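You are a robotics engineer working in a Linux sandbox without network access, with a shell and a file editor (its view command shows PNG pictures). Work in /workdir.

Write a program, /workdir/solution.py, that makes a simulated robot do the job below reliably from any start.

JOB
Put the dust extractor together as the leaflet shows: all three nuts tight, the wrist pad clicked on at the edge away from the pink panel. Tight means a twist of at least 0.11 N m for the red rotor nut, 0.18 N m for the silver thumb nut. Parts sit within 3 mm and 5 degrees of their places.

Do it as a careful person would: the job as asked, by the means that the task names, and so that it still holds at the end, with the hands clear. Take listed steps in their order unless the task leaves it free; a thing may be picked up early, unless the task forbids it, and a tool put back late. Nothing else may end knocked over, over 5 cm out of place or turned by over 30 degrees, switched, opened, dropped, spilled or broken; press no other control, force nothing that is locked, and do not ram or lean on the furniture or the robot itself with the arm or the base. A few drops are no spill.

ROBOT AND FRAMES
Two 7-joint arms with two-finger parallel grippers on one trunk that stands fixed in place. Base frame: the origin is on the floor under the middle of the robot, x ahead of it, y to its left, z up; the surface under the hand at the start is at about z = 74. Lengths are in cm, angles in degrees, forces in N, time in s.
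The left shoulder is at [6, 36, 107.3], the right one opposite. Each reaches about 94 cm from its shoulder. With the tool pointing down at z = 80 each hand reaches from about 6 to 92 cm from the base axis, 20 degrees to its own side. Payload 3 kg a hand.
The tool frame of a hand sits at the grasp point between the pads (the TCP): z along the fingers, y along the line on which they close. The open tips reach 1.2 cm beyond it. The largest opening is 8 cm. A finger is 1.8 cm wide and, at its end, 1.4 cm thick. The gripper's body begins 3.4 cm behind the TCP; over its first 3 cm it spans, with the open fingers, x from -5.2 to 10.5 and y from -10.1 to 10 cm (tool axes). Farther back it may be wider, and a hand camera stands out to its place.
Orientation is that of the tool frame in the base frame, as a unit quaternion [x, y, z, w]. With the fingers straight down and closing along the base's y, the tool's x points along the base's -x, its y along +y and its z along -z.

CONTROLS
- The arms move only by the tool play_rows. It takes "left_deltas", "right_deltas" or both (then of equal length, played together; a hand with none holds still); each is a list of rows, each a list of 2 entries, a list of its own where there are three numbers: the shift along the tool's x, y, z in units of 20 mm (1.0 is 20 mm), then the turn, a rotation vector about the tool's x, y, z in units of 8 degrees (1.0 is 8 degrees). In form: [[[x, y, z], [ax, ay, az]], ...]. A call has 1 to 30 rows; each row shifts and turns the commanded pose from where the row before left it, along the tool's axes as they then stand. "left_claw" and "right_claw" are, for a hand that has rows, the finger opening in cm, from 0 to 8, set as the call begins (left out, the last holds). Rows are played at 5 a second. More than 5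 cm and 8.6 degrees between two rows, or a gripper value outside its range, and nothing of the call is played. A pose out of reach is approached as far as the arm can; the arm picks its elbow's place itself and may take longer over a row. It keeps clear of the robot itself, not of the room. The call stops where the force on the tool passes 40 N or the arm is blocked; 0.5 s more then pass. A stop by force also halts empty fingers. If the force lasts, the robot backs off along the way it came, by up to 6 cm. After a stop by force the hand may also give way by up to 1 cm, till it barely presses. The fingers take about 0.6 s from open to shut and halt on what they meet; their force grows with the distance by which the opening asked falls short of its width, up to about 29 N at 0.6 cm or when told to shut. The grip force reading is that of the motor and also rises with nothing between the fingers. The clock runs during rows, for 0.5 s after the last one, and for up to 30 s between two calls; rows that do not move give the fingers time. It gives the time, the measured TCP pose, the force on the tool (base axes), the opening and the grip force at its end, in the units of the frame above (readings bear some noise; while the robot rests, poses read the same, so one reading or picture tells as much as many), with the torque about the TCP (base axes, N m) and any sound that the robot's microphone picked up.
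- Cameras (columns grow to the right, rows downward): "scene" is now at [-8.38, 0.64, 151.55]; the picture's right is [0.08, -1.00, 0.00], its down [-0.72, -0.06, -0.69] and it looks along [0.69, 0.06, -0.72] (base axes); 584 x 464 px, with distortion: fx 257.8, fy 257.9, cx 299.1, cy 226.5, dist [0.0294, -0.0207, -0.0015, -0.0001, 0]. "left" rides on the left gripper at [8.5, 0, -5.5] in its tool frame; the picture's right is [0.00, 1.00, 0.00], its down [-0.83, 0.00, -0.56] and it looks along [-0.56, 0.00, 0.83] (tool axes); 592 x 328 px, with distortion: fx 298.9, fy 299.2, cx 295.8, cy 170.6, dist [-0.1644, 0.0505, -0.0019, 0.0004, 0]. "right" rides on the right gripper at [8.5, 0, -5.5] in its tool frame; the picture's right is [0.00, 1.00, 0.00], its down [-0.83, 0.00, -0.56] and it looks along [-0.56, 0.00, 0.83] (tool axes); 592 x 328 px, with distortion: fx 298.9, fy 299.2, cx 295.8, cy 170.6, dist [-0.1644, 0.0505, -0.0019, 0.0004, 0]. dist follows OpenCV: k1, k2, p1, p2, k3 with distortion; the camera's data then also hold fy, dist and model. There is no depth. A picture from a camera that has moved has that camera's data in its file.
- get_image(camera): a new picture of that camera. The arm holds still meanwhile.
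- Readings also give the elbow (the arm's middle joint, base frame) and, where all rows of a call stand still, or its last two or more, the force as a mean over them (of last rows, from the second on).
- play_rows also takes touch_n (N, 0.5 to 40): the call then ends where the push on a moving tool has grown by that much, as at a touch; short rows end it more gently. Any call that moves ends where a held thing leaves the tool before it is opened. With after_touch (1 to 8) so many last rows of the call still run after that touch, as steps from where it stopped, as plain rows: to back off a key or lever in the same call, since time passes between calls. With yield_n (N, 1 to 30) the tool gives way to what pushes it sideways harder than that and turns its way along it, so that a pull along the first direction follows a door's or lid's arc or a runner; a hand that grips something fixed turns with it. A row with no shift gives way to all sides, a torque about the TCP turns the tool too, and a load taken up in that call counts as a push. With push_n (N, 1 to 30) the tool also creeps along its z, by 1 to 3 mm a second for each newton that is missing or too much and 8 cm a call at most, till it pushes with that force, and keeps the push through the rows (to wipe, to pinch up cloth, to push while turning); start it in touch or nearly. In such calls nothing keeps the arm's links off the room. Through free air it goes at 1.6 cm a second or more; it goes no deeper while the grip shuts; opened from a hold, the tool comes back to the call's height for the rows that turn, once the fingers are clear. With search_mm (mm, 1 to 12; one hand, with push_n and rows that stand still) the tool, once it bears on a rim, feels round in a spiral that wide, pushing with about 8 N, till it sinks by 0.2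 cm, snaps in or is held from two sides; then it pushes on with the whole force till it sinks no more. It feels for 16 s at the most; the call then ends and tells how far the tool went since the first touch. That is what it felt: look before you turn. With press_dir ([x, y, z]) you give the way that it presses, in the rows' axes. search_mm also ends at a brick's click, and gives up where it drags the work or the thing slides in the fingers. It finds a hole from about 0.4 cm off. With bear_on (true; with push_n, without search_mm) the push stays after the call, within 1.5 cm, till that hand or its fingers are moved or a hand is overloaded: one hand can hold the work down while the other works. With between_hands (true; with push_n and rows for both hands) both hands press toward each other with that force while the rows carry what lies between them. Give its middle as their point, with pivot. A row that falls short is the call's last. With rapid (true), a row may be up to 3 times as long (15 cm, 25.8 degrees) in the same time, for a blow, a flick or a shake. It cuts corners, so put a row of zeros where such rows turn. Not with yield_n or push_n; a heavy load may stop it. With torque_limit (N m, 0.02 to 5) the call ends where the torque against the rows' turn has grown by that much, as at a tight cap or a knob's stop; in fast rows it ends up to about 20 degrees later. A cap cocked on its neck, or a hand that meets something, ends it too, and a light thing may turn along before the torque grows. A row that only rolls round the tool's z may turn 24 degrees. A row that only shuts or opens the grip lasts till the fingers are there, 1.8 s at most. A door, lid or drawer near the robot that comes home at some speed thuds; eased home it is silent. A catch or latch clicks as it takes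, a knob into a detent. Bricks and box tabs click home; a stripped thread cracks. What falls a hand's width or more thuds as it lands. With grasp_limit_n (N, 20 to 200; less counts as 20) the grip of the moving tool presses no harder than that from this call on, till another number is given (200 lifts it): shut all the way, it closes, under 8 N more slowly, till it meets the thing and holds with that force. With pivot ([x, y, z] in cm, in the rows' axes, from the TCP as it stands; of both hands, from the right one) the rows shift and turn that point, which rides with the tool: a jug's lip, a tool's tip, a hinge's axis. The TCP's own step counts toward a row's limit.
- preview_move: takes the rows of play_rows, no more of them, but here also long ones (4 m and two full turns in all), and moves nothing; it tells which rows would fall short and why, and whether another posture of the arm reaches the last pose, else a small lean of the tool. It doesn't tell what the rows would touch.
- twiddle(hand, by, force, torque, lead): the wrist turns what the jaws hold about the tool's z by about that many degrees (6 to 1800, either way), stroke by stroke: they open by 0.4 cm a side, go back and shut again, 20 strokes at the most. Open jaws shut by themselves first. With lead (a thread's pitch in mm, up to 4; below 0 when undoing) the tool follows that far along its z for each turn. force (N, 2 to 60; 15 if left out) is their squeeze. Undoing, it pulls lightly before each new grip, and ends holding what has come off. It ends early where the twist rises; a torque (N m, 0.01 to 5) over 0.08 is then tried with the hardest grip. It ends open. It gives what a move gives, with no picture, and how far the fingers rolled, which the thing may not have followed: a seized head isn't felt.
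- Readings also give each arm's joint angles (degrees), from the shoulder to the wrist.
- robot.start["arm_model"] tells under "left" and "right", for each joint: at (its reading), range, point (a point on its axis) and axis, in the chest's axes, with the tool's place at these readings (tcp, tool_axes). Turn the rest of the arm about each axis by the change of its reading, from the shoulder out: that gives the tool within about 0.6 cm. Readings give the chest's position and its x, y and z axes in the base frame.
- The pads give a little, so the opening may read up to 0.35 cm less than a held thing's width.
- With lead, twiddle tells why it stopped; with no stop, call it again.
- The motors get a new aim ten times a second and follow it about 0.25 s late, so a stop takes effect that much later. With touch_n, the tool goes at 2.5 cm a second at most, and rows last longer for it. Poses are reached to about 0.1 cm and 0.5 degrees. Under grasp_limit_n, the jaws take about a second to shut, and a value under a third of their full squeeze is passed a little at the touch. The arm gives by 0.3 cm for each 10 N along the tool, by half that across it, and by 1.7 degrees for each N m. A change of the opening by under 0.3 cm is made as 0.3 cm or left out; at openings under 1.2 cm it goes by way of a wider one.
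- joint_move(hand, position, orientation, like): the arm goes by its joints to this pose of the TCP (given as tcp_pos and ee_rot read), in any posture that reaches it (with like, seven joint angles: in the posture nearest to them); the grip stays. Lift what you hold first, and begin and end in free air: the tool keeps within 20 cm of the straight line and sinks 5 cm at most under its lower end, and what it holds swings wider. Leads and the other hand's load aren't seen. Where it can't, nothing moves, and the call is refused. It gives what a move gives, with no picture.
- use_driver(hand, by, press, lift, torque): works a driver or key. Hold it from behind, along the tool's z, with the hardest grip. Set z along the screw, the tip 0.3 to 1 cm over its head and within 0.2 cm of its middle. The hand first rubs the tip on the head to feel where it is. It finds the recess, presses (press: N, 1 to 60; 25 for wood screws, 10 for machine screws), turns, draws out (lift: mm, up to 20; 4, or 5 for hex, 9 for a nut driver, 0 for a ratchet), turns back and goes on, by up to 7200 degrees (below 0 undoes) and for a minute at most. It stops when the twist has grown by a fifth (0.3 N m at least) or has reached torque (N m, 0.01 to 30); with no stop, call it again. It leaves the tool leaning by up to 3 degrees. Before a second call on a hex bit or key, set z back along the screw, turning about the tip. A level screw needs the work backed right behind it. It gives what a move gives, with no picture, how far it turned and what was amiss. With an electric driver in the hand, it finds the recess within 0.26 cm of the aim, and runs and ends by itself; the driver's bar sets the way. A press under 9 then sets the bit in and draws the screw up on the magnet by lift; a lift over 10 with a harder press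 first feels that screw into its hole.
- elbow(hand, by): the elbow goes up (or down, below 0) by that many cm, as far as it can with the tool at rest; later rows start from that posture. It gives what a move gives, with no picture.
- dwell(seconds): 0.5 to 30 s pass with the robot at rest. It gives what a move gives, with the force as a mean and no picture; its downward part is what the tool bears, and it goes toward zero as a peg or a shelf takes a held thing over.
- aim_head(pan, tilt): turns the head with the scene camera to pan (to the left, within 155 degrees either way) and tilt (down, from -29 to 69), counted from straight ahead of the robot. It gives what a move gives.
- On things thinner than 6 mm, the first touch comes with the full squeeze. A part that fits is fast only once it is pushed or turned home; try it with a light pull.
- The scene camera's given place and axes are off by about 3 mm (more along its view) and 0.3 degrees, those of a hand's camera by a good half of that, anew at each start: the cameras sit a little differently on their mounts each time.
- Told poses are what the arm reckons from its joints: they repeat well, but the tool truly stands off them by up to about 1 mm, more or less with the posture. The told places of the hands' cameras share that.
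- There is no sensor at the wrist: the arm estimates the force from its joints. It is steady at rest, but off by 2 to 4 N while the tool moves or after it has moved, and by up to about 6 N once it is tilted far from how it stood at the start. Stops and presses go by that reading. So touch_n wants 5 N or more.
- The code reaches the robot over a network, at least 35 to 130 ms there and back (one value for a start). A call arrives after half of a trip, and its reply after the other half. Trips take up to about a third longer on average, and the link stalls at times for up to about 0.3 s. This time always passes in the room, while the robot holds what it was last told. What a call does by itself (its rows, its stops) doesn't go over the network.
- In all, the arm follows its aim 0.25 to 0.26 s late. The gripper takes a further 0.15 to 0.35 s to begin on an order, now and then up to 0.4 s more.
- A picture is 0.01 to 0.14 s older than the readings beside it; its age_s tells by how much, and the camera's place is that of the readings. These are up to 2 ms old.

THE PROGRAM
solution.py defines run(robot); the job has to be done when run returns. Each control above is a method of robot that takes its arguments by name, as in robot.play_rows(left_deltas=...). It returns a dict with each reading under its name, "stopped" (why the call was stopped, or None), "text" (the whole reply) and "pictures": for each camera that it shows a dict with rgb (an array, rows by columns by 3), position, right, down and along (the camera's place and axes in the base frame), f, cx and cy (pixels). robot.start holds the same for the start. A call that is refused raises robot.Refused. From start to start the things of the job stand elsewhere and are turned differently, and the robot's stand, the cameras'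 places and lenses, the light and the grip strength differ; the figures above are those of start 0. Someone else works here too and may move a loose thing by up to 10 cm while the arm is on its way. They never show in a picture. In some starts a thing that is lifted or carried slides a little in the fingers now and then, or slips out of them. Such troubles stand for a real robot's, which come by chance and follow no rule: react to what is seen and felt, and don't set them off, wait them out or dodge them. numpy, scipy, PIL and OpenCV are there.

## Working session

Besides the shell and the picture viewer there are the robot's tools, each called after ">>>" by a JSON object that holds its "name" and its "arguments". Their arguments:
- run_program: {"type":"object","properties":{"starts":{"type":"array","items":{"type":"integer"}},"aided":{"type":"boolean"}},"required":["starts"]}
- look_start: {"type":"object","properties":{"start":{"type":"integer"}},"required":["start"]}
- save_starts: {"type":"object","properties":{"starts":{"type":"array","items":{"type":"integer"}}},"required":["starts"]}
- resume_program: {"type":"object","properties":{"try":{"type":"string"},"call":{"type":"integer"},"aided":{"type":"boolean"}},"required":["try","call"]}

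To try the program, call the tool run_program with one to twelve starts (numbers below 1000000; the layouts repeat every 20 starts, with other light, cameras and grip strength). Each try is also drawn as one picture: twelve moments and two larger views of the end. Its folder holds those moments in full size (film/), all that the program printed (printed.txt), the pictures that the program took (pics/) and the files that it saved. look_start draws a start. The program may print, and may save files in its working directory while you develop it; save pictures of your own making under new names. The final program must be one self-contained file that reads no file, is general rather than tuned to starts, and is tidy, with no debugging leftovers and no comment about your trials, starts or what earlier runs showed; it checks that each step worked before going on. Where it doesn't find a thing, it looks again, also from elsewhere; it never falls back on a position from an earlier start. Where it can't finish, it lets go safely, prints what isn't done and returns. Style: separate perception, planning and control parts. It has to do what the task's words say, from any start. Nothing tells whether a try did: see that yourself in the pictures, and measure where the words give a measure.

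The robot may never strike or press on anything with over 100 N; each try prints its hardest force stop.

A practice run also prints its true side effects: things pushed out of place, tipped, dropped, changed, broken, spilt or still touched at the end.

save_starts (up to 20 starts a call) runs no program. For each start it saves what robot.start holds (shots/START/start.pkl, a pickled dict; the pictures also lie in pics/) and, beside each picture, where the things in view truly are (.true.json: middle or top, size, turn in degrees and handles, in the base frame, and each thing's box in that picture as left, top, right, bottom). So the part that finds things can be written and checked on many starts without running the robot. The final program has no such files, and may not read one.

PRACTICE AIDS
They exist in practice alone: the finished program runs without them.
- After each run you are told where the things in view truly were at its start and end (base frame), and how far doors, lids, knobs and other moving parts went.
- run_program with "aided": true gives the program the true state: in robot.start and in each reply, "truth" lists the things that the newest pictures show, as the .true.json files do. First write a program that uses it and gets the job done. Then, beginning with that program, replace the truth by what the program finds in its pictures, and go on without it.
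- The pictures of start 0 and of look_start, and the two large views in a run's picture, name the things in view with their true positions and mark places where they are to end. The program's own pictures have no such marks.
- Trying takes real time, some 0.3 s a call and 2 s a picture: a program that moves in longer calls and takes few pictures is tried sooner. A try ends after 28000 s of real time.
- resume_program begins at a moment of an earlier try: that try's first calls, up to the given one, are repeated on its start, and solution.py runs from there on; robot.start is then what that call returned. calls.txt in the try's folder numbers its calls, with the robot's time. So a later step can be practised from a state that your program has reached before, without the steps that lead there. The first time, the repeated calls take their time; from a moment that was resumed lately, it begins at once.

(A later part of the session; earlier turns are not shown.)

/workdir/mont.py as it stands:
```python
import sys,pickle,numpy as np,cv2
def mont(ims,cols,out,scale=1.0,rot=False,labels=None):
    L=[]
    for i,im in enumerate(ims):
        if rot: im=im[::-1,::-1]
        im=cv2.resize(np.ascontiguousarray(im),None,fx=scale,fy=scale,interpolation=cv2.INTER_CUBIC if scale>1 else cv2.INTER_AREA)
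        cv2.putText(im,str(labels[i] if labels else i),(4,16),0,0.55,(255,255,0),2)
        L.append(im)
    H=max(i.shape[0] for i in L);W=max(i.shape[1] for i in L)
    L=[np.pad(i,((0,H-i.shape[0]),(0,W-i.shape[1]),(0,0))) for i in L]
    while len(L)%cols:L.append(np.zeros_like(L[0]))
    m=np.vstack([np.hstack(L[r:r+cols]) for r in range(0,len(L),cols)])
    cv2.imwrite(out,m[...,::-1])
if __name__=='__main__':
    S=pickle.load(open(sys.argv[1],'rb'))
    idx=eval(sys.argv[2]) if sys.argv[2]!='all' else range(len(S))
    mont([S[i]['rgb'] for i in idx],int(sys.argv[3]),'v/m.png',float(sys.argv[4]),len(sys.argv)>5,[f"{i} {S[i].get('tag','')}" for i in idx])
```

```bash
cd /workdir; ls; wc -l src/*.py; cat src/a_geometry.py src/b_models.py
```

```text
L
data
dev.py
geo.py
lib0.py
mont.py
mounts.pkl
o1.txt
o2.txt
pics
runs
shots
shp.py
solution.py
src
start0
t1.py
t2.py
t3.py
t4.py
t5.py
t6.py
tab.py
v
   74 src/a_geometry.py
  195 src/b_models.py
  134 src/c_view.py
  104 src/d_search.py
  507 total
"""Assembles the dust extractor with two arms and their hand cameras.

The file has five parts: geometry, the parts' models, perception, planning and
control. Lengths are in cm, angles in degrees, forces in N and twists in N m.
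"""
import re
from dataclasses import dataclass, field

import cv2
import numpy as np
from scipy import fft, ndimage
from scipy.spatial.transform import Rotation


# ----------------------------------------------------------------------------
# Geometry
# ----------------------------------------------------------------------------

def rotation(vector):
    """Rotation matrix of a rotation vector in degrees."""
    return cv2.Rodrigues(np.radians(np.asarray(vector, float)))[0]


def rotation_vector(matrix):
    return Rotation.from_matrix(matrix).as_rotvec(degrees=True)


def nearest_angle(angle, reference=0.0, period=360.0):
    """The angle, give or take whole periods, that lies nearest the reference."""
    return reference + (angle - reference + period / 2) % period - period / 2


def unit(vectors):
    return vectors / np.maximum(np.linalg.norm(vectors, axis=-1, keepdims=True), 1e-9)


class Pose:
    """A rigid placement: position p and rotation matrix R."""

    def __init__(self, p=(0, 0, 0), R=np.eye(3)):
        self.p = np.array(p, float)
        self.R = np.array(R, float)

    @staticmethod
    def level(p, yaw=0.0):
        return Pose(p, rotation([0, 0, yaw]))

    def __matmul__(self, other):
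        return Pose(self.apply(other.p), self.R @ other.R)

    def apply(self, points):
        return np.asarray(points, float) @ self.R.T + self.p

    def inverse(self):
        return Pose(-self.R.T @ self.p, self.R.T)

    def shifted(self, by):
        return Pose(self.p + by, self.R)

    def raised(self, by):
        return self.shifted([0, 0, by])

    def gap(self, other):
        """Distance to another pose, seen from above."""
        return np.linalg.norm((self.p - other.p)[:2])

    @property
    def yaw(self):
        return np.degrees(np.arctan2(self.R[1, 0] - self.R[0, 1], self.R[0, 0] + self.R[1, 1]))

    @property
    def tilt(self):
        return np.degrees(np.arccos(np.clip(self.R[2, 2], -1, 1)))


# ----------------------------------------------------------------------------
# Models of the parts. A part's origin is the middle of its underside.
# ----------------------------------------------------------------------------

@dataclass
class Edges:
    """Points on a body's edges, each with its direction and its two faces' normals."""
    point: np.ndarray
    along: np.ndarray
    face1: np.ndarray
    face2: np.ndarray
    smooth: np.ndarray

    def __add__(self, other):
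        return Edges(*(np.concatenate(pair) for pair in zip(vars(self).values(), vars(other).values())))

    def where(self, keep):
        return Edges(*(values[keep] for values in vars(self).values()))

    def placed(self, pose):
        directions = (values @ pose.R.T for values in (self.along, self.face1, self.face2))
        return Edges(pose.apply(self.point), *directions, self.smooth)

    def at(self, x=0.0, y=0.0, z=0.0):
        return self.placed(Pose((x, y, z)))

    def paired(self, x, y=0.0):
        return self.at(x, y) + self.at(-x, y)

    def seen_from(self, eye):
        """A sharp edge shows if one of its faces does; a smooth one only as an outline."""
        towards = eye - self.point
        first, second = ((face * towards).sum(1) > 0 for face in (self.face1, self.face2))
        return self.where(np.where(self.smooth, first != second, first | second))


def outline(hx, hy, corner, step):
    """Points and outward normals along a rectangle with round corners."""
    points, normals = [], []
    arc = max(4, round(corner * np.pi / 2 / step)) if corner > 0.1 else 0
    for side in range(4):
        turn = rotation([0, 0, 90 * side])
        out, half = ((hx, hy), (hy, hx))[side % 2]
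        margin = half - (corner or 0.25)
        count = round(2 * margin / step)
        local = [([out, margin * ((2 * i + 1) / count - 1), 0], [1, 0, 0]) for i in range(count)]
        for angle in (np.arange(arc) + 0.5) * np.pi / 2 / max(arc, 1):
            normal = np.array([np.cos(angle), np.sin(angle), 0])
            local.append((corner * normal + [out - corner, half - corner, 0], normal))
        points += [turn @ p for p, _ in local]
        normals += [turn @ n for _, n in local]
    return np.array(points), np.array(normals)


TOP, FOOT, POCKET = (0, 90), (0, 0), (90, 90)
UP = np.array([0.0, 0.0, 1.0])


def ring(hx, hy, corner, z, slopes=TOP, smooth=False, step=0.5):
    """A level edge, with the body on its left. The slopes are the elevations of its faces' normals."""
    points, out = outline(hx, hy, corner, step)
    faces = [out * np.cos(a) + UP * np.sin(a) for a in np.radians(slopes)]
    along = np.cross(UP, -out if slopes == POCKET else out)
    return Edges(points + UP * z, along, *faces, np.full(len(points), smooth))


def circle(radius, z, slopes=TOP, step=0.3):
    return ring(radius, radius, radius, z, slopes, step=step)


def cylinder(radius, heights):
    """The upright outline of a cylinder, whichever side it is seen from."""
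    angles, z = (a.ravel() for a in np.meshgrid(np.arange(0, 360, 10), heights))
    out, before, after = (np.stack([np.cos(a), np.sin(a), 0 * a], 1)
                          for a in np.radians([angles, angles - 5, angles + 5]))
    return Edges(out * radius + np.outer(z, UP), np.tile(UP, (len(z), 1)), before, after, np.ones(len(z), bool))


def curve(points):
    """A free edge through these points."""
    points = np.asarray(points, float)
    up = np.tile(UP, (len(points) - 1, 1))
    return Edges((points[1:] + points[:-1]) / 2, unit(np.diff(points, axis=0)), up, up, np.zeros(len(up), bool))


def rotor_blades():
    def polar(radius, angle, z):
        return np.stack(np.broadcast_arrays(radius * np.cos(np.radians(angle)), radius * np.sin(np.radians(angle)), z), 1)

    out = np.linspace(0.25, 1, 7)
    radius, sweep = 1.7 + 3.9 * out, -11.9 + 13.8 * out
    across = np.linspace(0, 1, 8)
    blade = (curve(polar(radius, sweep, 0.12))
             + curve(polar(5.6, sweep[-1] + 34.8 * across, 0.13 + 0.88 * across))
             + curve(polar(radius, sweep + 35, 0.93 + 0.08 * out)[::-1]))
    return sum((blade.placed(Pose.level((0, 0, 0), 360 / 7 * k)) for k in range(1, 7)), blade)


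def nut_edges(radius, low, high, top):
    rim = circle(radius, high, step=0.25) + circle(radius - 0.02, low, (0, -90), step=0.25)
    return rim + cylinder(radius, np.linspace(low + 0.15, high - 0.15, 3)) + circle(0.31, top, POCKET)


def cartridge_edges():
    windows = ring(1.11, 5.81, 0, 1.26, POCKET, step=0.4).paired(1.41)
    behind_tab = (abs(windows.point[:, 0]) < 1) & (abs(windows.point[:, 1]) < 3)
    return ring(2.79, 6.09, 0, 1.26, step=0.4) + windows.where(~behind_tab)


def grille_edges():
    slots = ring(5.99, 4.7, 0, 0.28, POCKET).at(0, -1.3)
    return (ring(9, 7, 0.85, 0.28) + slots.where(abs(slots.along[:, 1]) > 0.9) + circle(0.33, 0.28, POCKET).paired(STUD_X)
            + circle(0.87, 1.52).at(0, -0.5))


def pad_edges():
    edges = ring(5.45, 1.5, 0, 0, FOOT, step=0.3)
    for slope in range(-30, 90, 10):
        inset, z = 0.9 * (1 - np.cos(np.radians(slope))), 1.4 + 0.9 * np.sin(np.radians(slope))
        edges += ring(5.51 - inset, 1.61 - inset, max(0.74 - inset, 0.11), z, (slope - 5, slope + 5), True, 0.3)
    return edges


@dataclass(eq=False)
class Kind:
    """What a kind of part looks like and how it is held."""
    name: str
    size: tuple            # half length, half width and height
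    period: float          # the turn after which it looks the same; 0 if it is round
    edges: Edges           # all edges worth fitting
    contour: Edges         # the edges across which its tint falls off
    tint: tuple            # weights of log red, green and blue that set it off from its surroundings
    spots: list            # points that have its colour
    colour: tuple          # the ranges of lightness, red over green and blue over green at these points
    grip: tuple = None     # where the TCP holds it
    heading: float = None  # the hand's heading on it, give or take half a turn; None if any will do
    width: float = 0.0     # the opening that reads when it is held
    opening: float = 0.0   # the opening with which the fingers come and go

    @property
    def radius(self):
        return self.size[0] if self.size[0] == self.size[1] else np.hypot(*self.size[:2])

    def corners(self):
        """Points whose hull encloses the part."""
        hx, hy, height = self.size
        points, _ = outline(hx + 0.1, hy + 0.1, hx + 0.1 if hx == hy else 0.7, 1.0)
        return np.vstack([points, points + UP * self.contour.point[:, 2].max()])


def spots(xs, ys, z):
    return [(x * i, y * j, z) for x in xs for y in ys for i in (-1, 1) for j in (-1, 1)]


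STUD_X, STUD_TOP, SHAFT_TOP, BOARD_THICKNESS = 7.6, 9.2, 4.4, 0.8
LIGHT, DARK, ANY = (0, 0, 1), (-0.5, -0.5, 0), (-9, 9)
NEUTRAL = ((-0.25, 0.3), (-0.3, 0.25))
HOUSING_TOP = ring(9, 7, 0.88, 4.53) + circle(6.05, 4.53, POCKET, 0.5)
HOUSING_FOOT = ring(9, 7, 0.88, 0.26, FOOT)
FRAME_TOP = ring(8.98, 6.98, 0.82, 2.75)

HOUSING = Kind(
    "housing", (9, 7, 4.6), 180,
    HOUSING_TOP + HOUSING_FOOT + cylinder(0.3, np.arange(5.2, 9, 0.4)).paired(STUD_X), HOUSING_TOP,
    LIGHT, spots((5.5, 7.5), (4, 6), 4.53), ((-0.2, 9), *NEUTRAL), (0, 0, 4.2), None, 0.55, 2.5)
ROTOR = Kind(
    "rotor", (5.6, 5.6, 1.9), 360 / 7,
    rotor_blades() + circle(1.7, 1.89) + circle(0.32, 1.89, POCKET), rotor_blades(),
    DARK, spots((0.5, 1), (0.5, 1), 1.89), ((-9, -0.45), ANY, ANY), (0, 0, 2.3), None, 3.3, 5.0)
RED_NUT = Kind(
    "red nut", (1.25, 1.25, 1.1), 0,
    nut_edges(1.245, 0.27, 1.03, 1.11), circle(1.245, 0.8),
    (1, -1, 0), spots((0.4, 0.7), (0.4, 0.7), 1.05), (ANY, (0.7, 9), (-0.2, 0.9)), (0, 0, 1.3), None, 2.38, 4.2)
SILVER_NUT = Kind(
    "silver nut", (1.3, 1.3, 1.3), 0,
    nut_edges(1.3, 0.44, 1.23, 1.31), circle(1.3, 1.23) + circle(0.31, 1.3, POCKET, 0.06),
    LIGHT, spots((0.4, 0.7), (0.4, 0.7), 1.25), ((-0.8, 9), *NEUTRAL), (0, 0, 1.4), None, 2.47, 4.2)
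FRAME = Kind(
    "frame", (9, 7, 2.8), 180,
    FRAME_TOP + ring(8.98, 6.98, 0.82, 0, FOOT) + ring(2.91, 6.2, 0, 2.75, POCKET).paired(3.31)
    + circle(0.35, 2.75, POCKET).paired(STUD_X), ring(9.2, 7.2, 0.9, 1.6),
    DARK, spots((7, 8.3), (2, 4, 6), 2.75), ((-9, -0.2), *NEUTRAL), (0, 0, 2.2), 90, 0.77, 2.6)
CARTRIDGE = Kind(
    "cartridge", (2.8, 6.1, 2.4), 180,
    cartridge_edges() + ring(2.79, 6.09, 0, 0, FOOT, step=0.4), cartridge_edges(),
    (-1, 0, 1), spots((0.1, 2.65), (4, 5), 1.26), (ANY, (-9, -0.15), (0.05, 9)), (0, 0, 2.6), 90, 0.53, 2.2)
GRILLE = Kind(
    "grille", (9, 7, 1.6), 180,
    grille_edges(), ring(9, 7, 0.85, 0.28),
    (1, -2, 1), spots((7, 8.3), (2, 4, 6), 0.28), ((-0.35, 9), (0.08, 0.6), (-0.3, 0.15)), (0, -0.5, 1.62), 90, 1.71, 3.6)
PAD = Kind(
    "wrist pad", (5.5, 1.6, 2.3), 180,
    pad_edges(), ring(5.4, 1.55, 0.7, 1.6, step=0.3),
    (1, -2, 1), spots((1, 3, 4.5), (0.5,), 2.3), (ANY, (0.3, 1.2), (0.25, 1.2)), (0, 0, 1.5), 0, 3.15, 4.8)
```

```bash
cd /workdir; cat src/c_view.py src/d_search.py
```

```text
# ----------------------------------------------------------------------------
# Perception
# ----------------------------------------------------------------------------

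TABLE = 74.0
WORKSPACE = np.array([[22.0, -62.0], [95.0, 62.0]])
FINGER_TIP = [(x, y, z) for x in (-1.05, 1.05) for y in (-0.12, 1.6) for z in (-1.0, 1.3)]
FINGER_ROOT = [(x, y, z) for x in (-1.3, 1.3) for y, z in ((-0.1, -0.6), (1.7, 0.0), (0.2, -4.0), (3.0, -4.0))]


class View:
    """One picture, with its camera's place and the pixels that the hand hides."""

    def __init__(self, picture, tool, opening, mount):
        self.image = cv2.GaussianBlur(picture["rgb"].astype(np.float32), (0, 0), 0.6)
        self.focal = np.array([picture["f"], picture["fy"]])
        self.centre = np.array([picture["cx"], picture["cy"]])
        self.distortion = picture["dist"]
        axes = np.stack([picture[name] for name in ("right", "down", "along")], 1)
        self.told = Pose(picture["position"], Rotation.from_matrix(axes).as_matrix())
        self.camera = self.told @ mount
        self.tool = tool
        self.lightness = np.log(np.percentile(self.image.mean(2), 60) + 8)
        self.fields = {}
        self.free = np.zeros(self.image.shape[:2], np.uint8)
        self.free[3:-3, 3:-3] = 1
        for side in (-1, 1):
            for piece in (FINGER_TIP, FINGER_ROOT):
                self.hide(tool.apply((np.array(piece) + [0, opening / 2, 0]) * [1, side, 1]))

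    def project(self, points):
        local = (points - self.camera.p) @ self.camera.R
        depth = np.maximum(local[..., 2], 0.1)
        x, y = local[..., 0] / depth, local[..., 1] / depth
        k1, k2, p1, p2, k3 = self.distortion
        r2 = np.minimum(x * x + y * y, 3.0)
        gain = 1 + r2 * (k1 + r2 * (k2 + r2 * k3))
        bent = [x * gain + 2 * p1 * x * y + p2 * (r2 + 2 * x * x), y * gain + p1 * (r2 + 2 * y * y) + 2 * p2 * x * y]
        return np.stack(bent, -1) * self.focal + self.centre

    def hide(self, points):
        """Marks what lies behind the hull of these points as not seen."""
        pixels = np.clip(self.project(points), -5000, 5000).astype(np.int32)
        cv2.fillConvexPoly(self.free, cv2.convexHull(pixels), 0)

    def sample(self, image, pixels):
        pixels = np.clip(pixels, -1000, 2000).astype(np.float32)
        return cv2.remap(image, pixels, None, cv2.INTER_LINEAR, borderMode=cv2.BORDER_REPLICATE)

    def sees(self, pixels):
        height, width = self.free.shape
        column, row = (np.clip(pixels[..., i], 0, size - 1).astype(int) for i, size in enumerate((width, height)))
        return self.free[row, column] > 0

    def edge_field(self, blur):
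        """The direction of the picture's edges, as the cosine and sine of twice their angle, blurred."""
        blur = max(1, round(2 * blur)) / 2
        if blur not in self.fields:
            gy, gx = np.gradient(self.image, axis=(0, 1))
            xx, yy, xy = (gx * gx).sum(2), (gy * gy).sum(2), (gx * gy).sum(2)
            field = np.stack([xx - yy, 2 * xy], -1) * (self.free / (xx + yy + 8.0 ** 2))[..., None]
            self.fields[blur] = cv2.GaussianBlur(field.astype(np.float32), (0, 0), blur)
        return self.fields[blur]

    def trace(self, edges):
        """The edge points that should show, with their pixels and unit normals in the picture."""
        edges = edges.seen_from(self.camera.p)
        pixels = self.project(edges.point)
        run = self.project(edges.point + 0.01 * edges.along) - pixels
        keep = self.sees(pixels)
        return edges.point[keep], pixels[keep], unit(run[keep])[:, ::-1] * [1, -1]

    def nearest_edges(self, pixels, normals, reach):
        """For each pixel: how far along its normal the picture has an edge, and how clear that is (0 to 1)."""
        steps = np.arange(-reach - 1.0, reach + 1.01, 0.5)
        line = pixels[:, None] + steps[:, None] * normals[:, None]
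        beside = (normals[:, ::-1] * [1, -1])[:, None]
        left, centre, right = (self.sample(self.image, line + k * beside) for k in (-1.2, 0, 1.2))
        colours = (left + centre + right) / 3
        slope = np.linalg.norm(colours[:, 2:] - colours[:, :-2], axis=2)
        sideways = np.linalg.norm(left - right, axis=2)[:, 2:-2] / 2.4
        before, middle, after = slope[:, :-2], slope[:, 1:-1], slope[:, 2:]
        peak = (middle >= before) & (middle > after)
        merit = peak * np.sqrt(middle) * np.exp(-0.5 * (steps[2:-2] / (0.7 * reach)) ** 2)
        pick = np.arange(len(pixels)), merit.argmax(1)
        before, middle, after = before[pick], middle[pick], after[pick]
        offset = steps[2:-2][pick[1]] + 0.25 * (after - before) / np.maximum(2 * middle - before - after, 1e-6)
        found = peak[pick]
        return np.where(found, offset, 0.0), found * middle ** 2 / (middle ** 2 + (3 * sideways[pick]) ** 2 + 4.0 ** 2)


def edge_equations(view, edges, origin, reach):
    """Pixel offsets to the picture's edges, their clearness and their slopes for the body's and the camera's motion."""
    points, pixels, normals = view.trace(edges)
    if len(points) == 0:
        return np.zeros(0), np.zeros(0), np.zeros((0, 12))
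    offset, clear = view.nearest_edges(pixels, normals, reach)
    push = np.stack([((view.project(points + 0.01 * axis) - pixels) * normals).sum(1) * 100 for axis in np.eye(3)], 1)
    body = [push, np.radians(np.cross(points - origin, push))]
    camera = [-push @ view.camera.R, -np.radians(np.cross(points - view.camera.p, push)) @ view.camera.R]
    return offset, clear, np.hstack(body + camera)


def fit(edges, start, views, slack, reaches=(5, 3, 2, 2), axes=np.eye(3), mount_slack=None):
    """Moves a model from a starting pose onto the pictures' edges.

    slack says how far it is expected to be off: three shifts and three turns, along the given axes.
    With mount_slack the camera's seat on the hand is fitted as well and the views are corrected.
    """
    slack = np.r_[slack, mount_slack or np.full(6, 1e-5)]
    change, pose = np.zeros(12), start
    cameras = [view.camera for view in views]
    for reach in reaches:
        placed = edges.placed(pose)
        offset, clear, slopes = map(np.concatenate, zip(*(edge_equations(v, placed, pose.p, reach) for v in views)))
        slopes[:, :3], slopes[:, 3:6] = slopes[:, :3] @ axes, slopes[:, 3:6] @ axes
        step = np.zeros(12)
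        for tolerance in np.array([1.0, 0.5, 0.3, 0.25]) * reach:
            weight = clear / (1 + ((offset - slopes @ step) / tolerance) ** 2)
            normal = slopes.T @ (slopes * weight[:, None]) + np.diag(slack ** -2)
            step = np.linalg.solve(normal, slopes.T @ (weight * offset) - change / slack ** 2)
        change += step
        pose = Pose(start.p + axes @ change[:3], rotation(axes @ change[3:6]) @ start.R)
        for view, camera in zip(views, cameras):
            view.camera = camera @ Pose(change[6:9], rotation(change[9:]))
    return pose


def support(edges, pose, views):
    """The share of the model's visible edges that the pictures confirm, and the number of points looked at."""
    placed = edges.placed(pose)
    offset, clear, _ = map(np.concatenate, zip(*(edge_equations(v, placed, pose.p, 3) for v in views)))
    return float((clear * np.exp(-0.5 * (offset / 1.0) ** 2)).sum() / max(len(offset), 1)), len(offset)


def candidates(kind, view, floor, count, centre=None, radius=60.0):
    """Rough level poses at which the picture has the kind's contour, found in a top view of it."""
    cell = np.clip(kind.size[1] / 12, 0.1, 0.3)
    height = kind.contour.point[:, 2].mean()
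    centre = view.camera.p if centre is None else centre
    margin = int(kind.radius / cell) + 2
    low = np.maximum(centre[:2] - radius, WORKSPACE[0]) - margin * cell
    high = np.minimum(centre[:2] + radius, WORKSPACE[1]) + margin * cell
    if np.any(high - low < (2 * margin + 2) * cell):
        return []
    x, y = np.meshgrid(*(np.arange(a, b, cell) for a, b in zip(low, high)), indexing="ij")
    pixels = view.project(np.stack([x, y, np.full_like(x, floor + height)], -1))
    tint = np.log(view.image + 8) @ np.float32(kind.tint)
    blur = 0.4 * cell * view.focal[0] / max(view.camera.p[2] - floor, 10)
    top = view.sample(cv2.GaussianBlur(tint, (0, 0), blur), pixels)
    slope = np.stack(np.gradient(top), -1)
    slope *= view.sees(pixels)[..., None] / np.sqrt((slope ** 2).sum(-1, keepdims=True) + 0.04 ** 2)
    slope = cv2.GaussianBlur(slope.astype(np.float32), (0, 0), 0.8)

    yaws = np.arange(0, kind.period, 40 / kind.radius) if kind.period else np.zeros(1)
    scores = []
    for yaw in yaws:
        contour = kind.contour.placed(Pose.level((0, 0, 0), yaw))
        template = np.zeros((2 * margin + 1, 2 * margin + 1, 2), np.float32)
        rows, columns = (np.round(contour.point[:, :2] / cell).astype(int) + margin).T
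        np.add.at(template, (rows, columns), np.cross(UP, contour.along)[:, :2] / len(rows))
        scores.append(cv2.matchTemplate(slope, template, cv2.TM_CCORR))
    best, turn = np.max(scores, 0), np.argmax(scores, 0)
    peaks = np.argwhere((best == ndimage.maximum_filter(best, int(kind.size[1] / cell) | 1)) & (best > 0.12))
    peaks = sorted(map(tuple, peaks), key=lambda peak: -best[peak])[:count]
    return [Pose.level([*(low + (np.array(peak) + margin) * cell), floor], yaws[turn[peak]]) for peak in peaks]


def grid(*spans):
    """All combinations of evenly spaced values; each span is (half range, count)."""
    values = [np.linspace(-half, half, count) if count > 1 else [0.0] for half, count in spans]
    return np.stack(np.meshgrid(*values), -1).reshape(-1, len(spans))


def scan(edges, start, view, shifts, turns, blur, pivot=(0, 0, 0)):
    """Tries all these shifts and turns about a pivot in the body. Returns each turn's best pose, best first."""
    field = view.edge_field(blur)
    ranked = []
    for turn in turns:
        R = rotation(turn) @ start.R
        pose = Pose(start.apply(pivot) - R @ pivot, R)
        points, pixels, normals = view.trace(edges.placed(pose))
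        if len(points) < 10:
            continue
        every = len(points) // 90 + 1
        points, (nx, ny) = points[::every], normals[::every].T
        sampled = view.sample(field, view.project(points + shifts[:, None]))
        scores = (sampled[..., 0] * (nx * nx - ny * ny) + sampled[..., 1] * 2 * nx * ny).mean(1)
        ranked.append((scores.max(), pose.shifted(shifts[scores.argmax()])))
    return [pose for _, pose in sorted(ranked, key=lambda entry: -entry[0])]


def colour_of(points, views):
    """Median lightness, red over green and blue over green, as logarithms, at the points that show."""
    colours = []
    for view in views:
        pixels = view.project(points)
        rgb = np.log(view.sample(view.image, pixels[None])[0] + 8)[view.sees(pixels)]
        colours += [(c.mean() - view.lightness, c[0] - c[1], c[2] - c[1]) for c in rgb]
    return np.median(colours, 0) if colours else None


def merit(kind, pose, views, edges=None):
    """How sure it is that such a part lies at this pose: 0 to 1."""
    share, points = support(edges or kind.edges, pose, views)
    colour = colour_of(pose.apply(kind.spots), views)
    if colour is None:
        return 0.0
    low, high = np.array(kind.colour).T
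    off_colour = np.maximum(np.maximum(low - colour, colour - high), 0).sum()
    if not kind.period:
        bore = colour_of(pose.apply([UP * (kind.size[2] - 0.05)]), views)
        off_colour += 0.3 if bore is None else max(0.3 - (colour[0] - bore[0]), 0)
    return share * np.exp(-(off_colour / 0.2) ** 2) * min(1.0, points / 40)


NUT_LEANS = [(0, 0, 0)] + [lean * np.array([np.cos(a), np.sin(a), 0])
                           for lean, count in ((22, 8), (44, 14)) for a in np.arange(count) * 2 * np.pi / count]


def settle(kind, rough, view):
    """Turns a rough pose of a loose part into a fitted one, and says how sure that is."""
    towards = view.camera.p - rough.p
    scale = view.focal[0] / np.linalg.norm(towards)
    pivot = UP * kind.size[2] / 2
    if kind.period:
        yaws = grid((0, 1), (0, 1), (25 / kind.radius, 5))
        rough = next(iter(scan(kind.edges, rough, view, grid((1.5, 13), (1.5, 13), (0, 1)), yaws, 0.12 * scale)), rough)
        shifts, turns = grid((0.2, 5), (0.2, 5), (0, 1)), yaws / 2
        slack, tries = (0.5, 0.5, 0.4, 3, 3, 3), 1
    else:
        shifts, turns = grid((0.6, 9), (0.6, 9), (0, 1)), NUT_LEANS
        slack, tries = (0.5, 0.5, 0.2, 10, 10, 0.01), 2
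    shifts = np.vstack([shifts - drop * towards / towards[2] for drop in (0, BOARD_THICKNESS / 2, BOARD_THICKNESS)])
    starts = scan(kind.edges, rough, view, shifts, turns, 0.06 * scale, pivot)[:tries]
    fits = [fit(kind.edges, start, [view], slack, (4, 3, 2, 2)) for start in starts]
    return max(((merit(kind, pose, [view]), pose) for pose in fits), key=lambda entry: entry[0], default=(0.0, rough))
```

```bash
cd /workdir; cat dev.py; cat t6.py; cat lib0.py; cat L
```

```text
import pickle,glob,numpy as np,cv2,sys
cv2.setNumThreads(1)
from mont import mont
for f in sorted(glob.glob('/workdir/src/[a-e]_*.py')): exec(compile(open(f).read(),f,'exec'))
def shots(s): return pickle.load(open(f'/workdir/data/{s}/shots.pkl','rb'))
def toolof(p):
    h=p['cam']; st=p['state']
    return Pose(st[h+'_tcp_pos'],Rotation.from_quat(st[h+'_ee_rot']).as_matrix())
def mkview(p,mount=None):
    v=View(p,toolof(p),p['state'][p['cam']+'_gripper_width'],mount or Pose()); v.raw=p; return v
def tpose(t): return Pose.level([*t['centre'][:2],t['foot_top_z'][0]],t['yaw'])
def things(s): return pickle.load(open(f'/workdir/data/{s}/things.pkl','rb'))
def named(L,n): return [t for t in L if t['name']==n]
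def overlay(v,items,scale=2,crop=None,mask=True):
    im=v.raw['rgb'].copy()
    if mask: im[v.free==0]=(im[v.free==0]*0.7+np.array([0,0,70])).astype(np.uint8)
    im=cv2.resize(im,None,fx=scale,fy=scale,interpolation=cv2.INTER_CUBIC)
    allp=[]
    for e,pose in items:
        P,uv,n=v.trace(e.placed(pose))
        if len(P)==0: continue
        off,cl=v.nearest_edges(uv,n,3); allp.append(uv)
        for a,b,o,c in zip(uv,n,off,cl):
            t=np.array([b[1],-b[0]])*0.8
            col=(0,255,0) if abs(o)<1 and c>0.5 else (255,255,0) if c>0.5 else (255,0,255)
            f=lambda q:tuple(np.round(((q+0.5)*scale-0.5)*16).astype(int).tolist())
            cv2.line(im,f(a-t),f(a+t),col,1,cv2.LINE_AA,4)
    if crop and allp:
        c=((np.concatenate(allp).min(0)+np.concatenate(allp).max(0))/2*scale).astype(int); k=int(crop*scale)
        im=np.pad(im,((k,k),(k,k),(0,0)))[c[1]:c[1]+2*k,c[0]:c[0]+2*k]
    return np.ascontiguousarray(im[::-1,::-1])
def ps(p): return '(%.2f %.2f %.2f y%.2f t%.2f)'%(*p.p,p.yaw,p.tilt)
from shp import *
import time
K={'extractor housing':HOUSING,'extractor rotor':ROTOR,'red rotor nut':RED_NUT,'silver thumb nut':SILVER_NUT,'filter frame':FRAME,'filter cartridge':CARTRIDGE,'extractor grille':GRILLE,'wrist pad':PAD}
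names=sys.argv[1].split(',') 
for name,kind in K.items():
    if not any(n in name for n in names): continue
    t0=time.time(); rows=[]; fps=[]; cols=[]
    for s in range(20):
        S=shots(s); V=[mkview(S[i]) for i in range(4)]; T=named(S[3]['truth']+S[2]['truth']+S[1]['truth']+S[0]['truth'],name)
        T=list({tuple(t['centre']):t for t in T}.values())
        res=[]
        for vi,v in enumerate(V):
            for rank,c in enumerate(candidates(kind,v,74.0 if kind is HOUSING else 74.8,3 if kind.period else 10)):
                m,p=settle(kind,c,v); res.append((m,p,vi,rank))
        cen=lambda p:p.apply([0,0,kind.size[2]/2])[:2]
        for t in T:
            hit=[r for r in res if np.linalg.norm(cen(r[1])-t['centre'][:2])<0.9 and (not kind.period or abs(nearest_angle(r[1].yaw-t['yaw'],0,kind.period))<5)]
            if hit:
                m,p,vi,rank=max(hit,key=lambda r:r[0]); rows.append((round(m,2),s,rank,round(np.linalg.norm(cen(p)-t['centre'][:2]),2),round(p.tilt),t['tilt'])); cols.append(colour_of(p.apply(kind.spots),[V[vi]]))
            else: rows.append((0,s,-1,0,0,t['tilt']))
        for m,p,vi,rank in res:
            if all(np.linalg.norm(cen(p)-t['centre'][:2])>1.5 for t in T): fps.append((round(m,2),s,vi,np.round(p.p,0).tolist()))
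    print(name,'%.1fs/start'%((time.time()-t0)/20),'median',np.median([r[0] for r in rows]),'maxrank',max(r[2] for r in rows),'maxerr',max(r[3] for r in rows))
    print('  worst',[tuple(map(float,r)) for r in sorted(rows)[:5]]); print('  false',[(float(a),b,c,d) for a,b,c,d in sorted(fps)[::-1][:4]]); print('  colour',np.min(cols,0).round(2),np.max(cols,0).round(2))
import numpy as np, pickle, time
from scipy.spatial.transform import Rotation as Rot
DOWN=Rot.from_quat([0,1,0,0])
def down(yaw=0,pitch=0):
    return Rot.from_euler('z',yaw,degrees=True)*Rot.from_euler('y',-pitch,degrees=True)*DOWN
class R:
    def __init__(s,robot):
        s.r=robot; s.last=dict(robot.start); s.n=0; s.shots=[]
    def upd(s,o):
        s.last.update(o); return o
    def pose(s,h):
        return np.array(s.last[h+'_tcp_pos'],float),Rot.from_quat(s.last[h+'_ee_rot'])
    def rows(s,p,q,p1,q1,step=4.0,ang=8.0):
        p1=np.array(p1,float)
        rv=(q.inv()*q1).as_rotvec(degrees=True)
        n=int(max(1,np.ceil(np.linalg.norm(p1-p)/step),np.ceil(np.linalg.norm(rv)/ang)))
        out=[]
        for i in range(n):
            qi=q*Rot.from_rotvec(rv*i/n,degrees=True)
            out.append([(qi.inv().apply((p1-p)/n)/2).tolist(),(rv/n/8).tolist()])
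        return out
    def move(s,h,p1,q1=None,step=4.0,ang=8.0,claw=None,still=0,**kw):
        p,q=s.pose(h)
        if q1 is None:q1=q
        rows=s.rows(p,q,p1,q1,step,ang)+[[[0,0,0],[0,0,0]]]*still
        for i in range(0,len(rows),30):
            a={h+'_deltas':rows[i:i+30]}
            if claw is not None:a[h+'_claw']=claw
            o=s.upd(s.r.play_rows(**a,**kw))
            if o['stopped']: break
        p,q=s.pose(h)
        print('move',h,np.round(p1,2),'err',np.round(p-p1,2),round(np.degrees((q.inv()*q1).magnitude()),2),'F',o[h+'_wrist_force'],'w',o[h+'_gripper_width'],'t',o['clock'],o['stopped'])
        return o
    def claw(s,h,w,n=4,**kw):
        o=s.upd(s.r.play_rows(**{h+'_deltas':[[[0,0,0],[0,0,0]]]*n,h+'_claw':w},**kw))
        print('claw',h,w,o[h+'_gripper_width'],o[h+'_grip_force'],o[h+'_wrist_force'],o[h+'_tcp_pos'],o['stopped'])
        return o
    def shot(s,cam,tag=''):
        o=s.upd(s.r.get_image(camera=cam))
        p=dict(o['pictures'][cam]); p['tag']=tag; p['cam']=cam; p['truth']=o.get('truth')
        p['state']={k:v for k,v in s.last.items() if k not in('pictures','arm_model','truth')}
        s.shots.append(p); return p
    def save(s):
        pickle.dump(s.shots,open('shots.pkl','wb'))
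    def look(s,h,cam_pos,yaw=0,pitch=0,tag=''):
        q=down(yaw,pitch)
        s.move(h,np.array(cam_pos)-q.apply([8.5,0,-5.5]),q)
        return s.shot(h,tag)
def T(robot,name):
    return [t for t in robot.start['truth'] if t['name']==name]
def aim(r,h,target,dist,yaw=0,elev=90,tag=''):
    """camera looks at target from dist, elevation elev, heading yaw"""
    pitch=(90-elev)-34.2
    q=down(yaw,pitch)
    along=q.apply([-0.562,0,0.827])
    return r.look(h,np.array(target)-dist*along,yaw,pitch,tag)
Z=[[0,0,0],[0,0,0]]
def J(r,h): print('   J',r.last[h+'_joint angles'],r.last[h+'_elbow'])
def tr(r,n,i=0):
    return [t for t in r.last['truth'] if t['name']==n][i]
def show(r,o,h,tag=''):
    extra=[l for l in o['text'].split('\n') if not l.startswith(('left','right','chest','head','clock'))]
    print(tag,'t',o['clock'],'p',o[h+'_tcp_pos'],'yaw',round(yawof(r,h),1),'F',o[h+'_wrist_force'],'M',o[h+'_moment'],'w',o[h+'_gripper_width'],o[h+'_grip_force'],extra)
def yawof(r,h):
    x=r.pose(h)[1].apply([-1,0,0]); return np.degrees(np.arctan2(x[1],x[0]))
def play(r,h,rows,tag='',claw=None,**kw):
    a={h+'_deltas':rows}
    if claw is not None: a[h+'_claw']=claw
    o=r.upd(r.r.play_rows(**a,**kw)); show(r,o,h,tag); return o
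def truth(r,cam,*names):
    r.shot(cam)
    for t in r.last['truth']:
        if t['name'] in names: print('   TRUE',t)
def pick(r,h,p,yaw,w,**kw):
    r.move(h,[p[0],p[1],88],down(yaw),claw=w)
    r.move(h,[p[0],p[1],p[2]+2],down(yaw),step=2)
    r.move(h,p,down(yaw),step=0.5)
    r.claw(h,0,**kw)
    r.move(h,[p[0],p[1],88],down(yaw),step=1.5)
import builtins
_log=None
def print(*a):
    global _log
    if _log is None: _log=open('log.txt','w')
    s=' '.join(str(x) for x in a).split('; the commanded')[0]
    _log.write(s+'\n'); _log.flush()
def brief(r,*names):
    s=''
    for t in r.last['truth']:
        if t['name'] in names: s+=f" | {t['name'].split()[-2][:3]} {t['name'].split()[-1][:4]} {t['centre']} y{t['yaw']} t{t['tilt']} {t['foot_top_z']}"
    print('   TRUE',s)
def truth(r,cam,*names):
    r.shot(cam); brief(r,*names)
def mz(r,h,n=6):
    v=[r.upd(r.r.dwell(seconds=0.5))[h+'_moment'][2] for i in range(n)]
    return f'{np.mean(v):.3f}+-{np.std(v):.3f} ({v[0]})'
def rot2(v,a):
    a=np.radians(a); return np.array([v[0]*np.cos(a)-v[1]*np.sin(a),v[0]*np.sin(a)+v[1]*np.cos(a)])
def near(a,ref,per=180): return ref+(a-ref+per/2)%per-per/2
def fine(r,h,p,yaw):
    for i in range(3):
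        r.move(h,p,down(yaw),step=2)
        if np.linalg.norm(r.pose(h)[0][:2]-p[:2])<0.04 and abs(near(yawof(r,h),yaw,360)-yaw)<0.2: break
def place(r,h,xy,yaw,z0,z1,names,w,force=6,zt=90):
    r.move(h,[*r.pose(h)[0][:2],zt],step=2)
    r.move(h,[*xy,zt],down(yaw))
    fine(r,h,np.array([*xy,z0]),yaw)
    truth(r,h,*names)
    o=r.move(h,[*xy,z1-0.5],down(yaw),step=0.3,touch_n=force); show(r,o,h,'down to %.2f'%z1); brief(r,*names)
    if o[h+'_tcp_pos'][2]>z1+0.2:
        play(r,h,[Z]*3,'search',push_n=force+2,search_mm=4); brief(r,*names)
        o=r.move(h,[*r.pose(h)[0][:2],z1-0.5],step=0.3,touch_n=force); show(r,o,h,'down to %.2f'%z1); brief(r,*names)
    if w:
        r.claw(h,w,n=1); r.move(h,[*r.pose(h)[0][:2],zt],step=2); truth(r,h,*names)
#!/bin/bash
D=$(ls -d /workdir/runs/*|tail -${2:-1}|head -1); cut -c1-${1:-300} $D/log.txt
```

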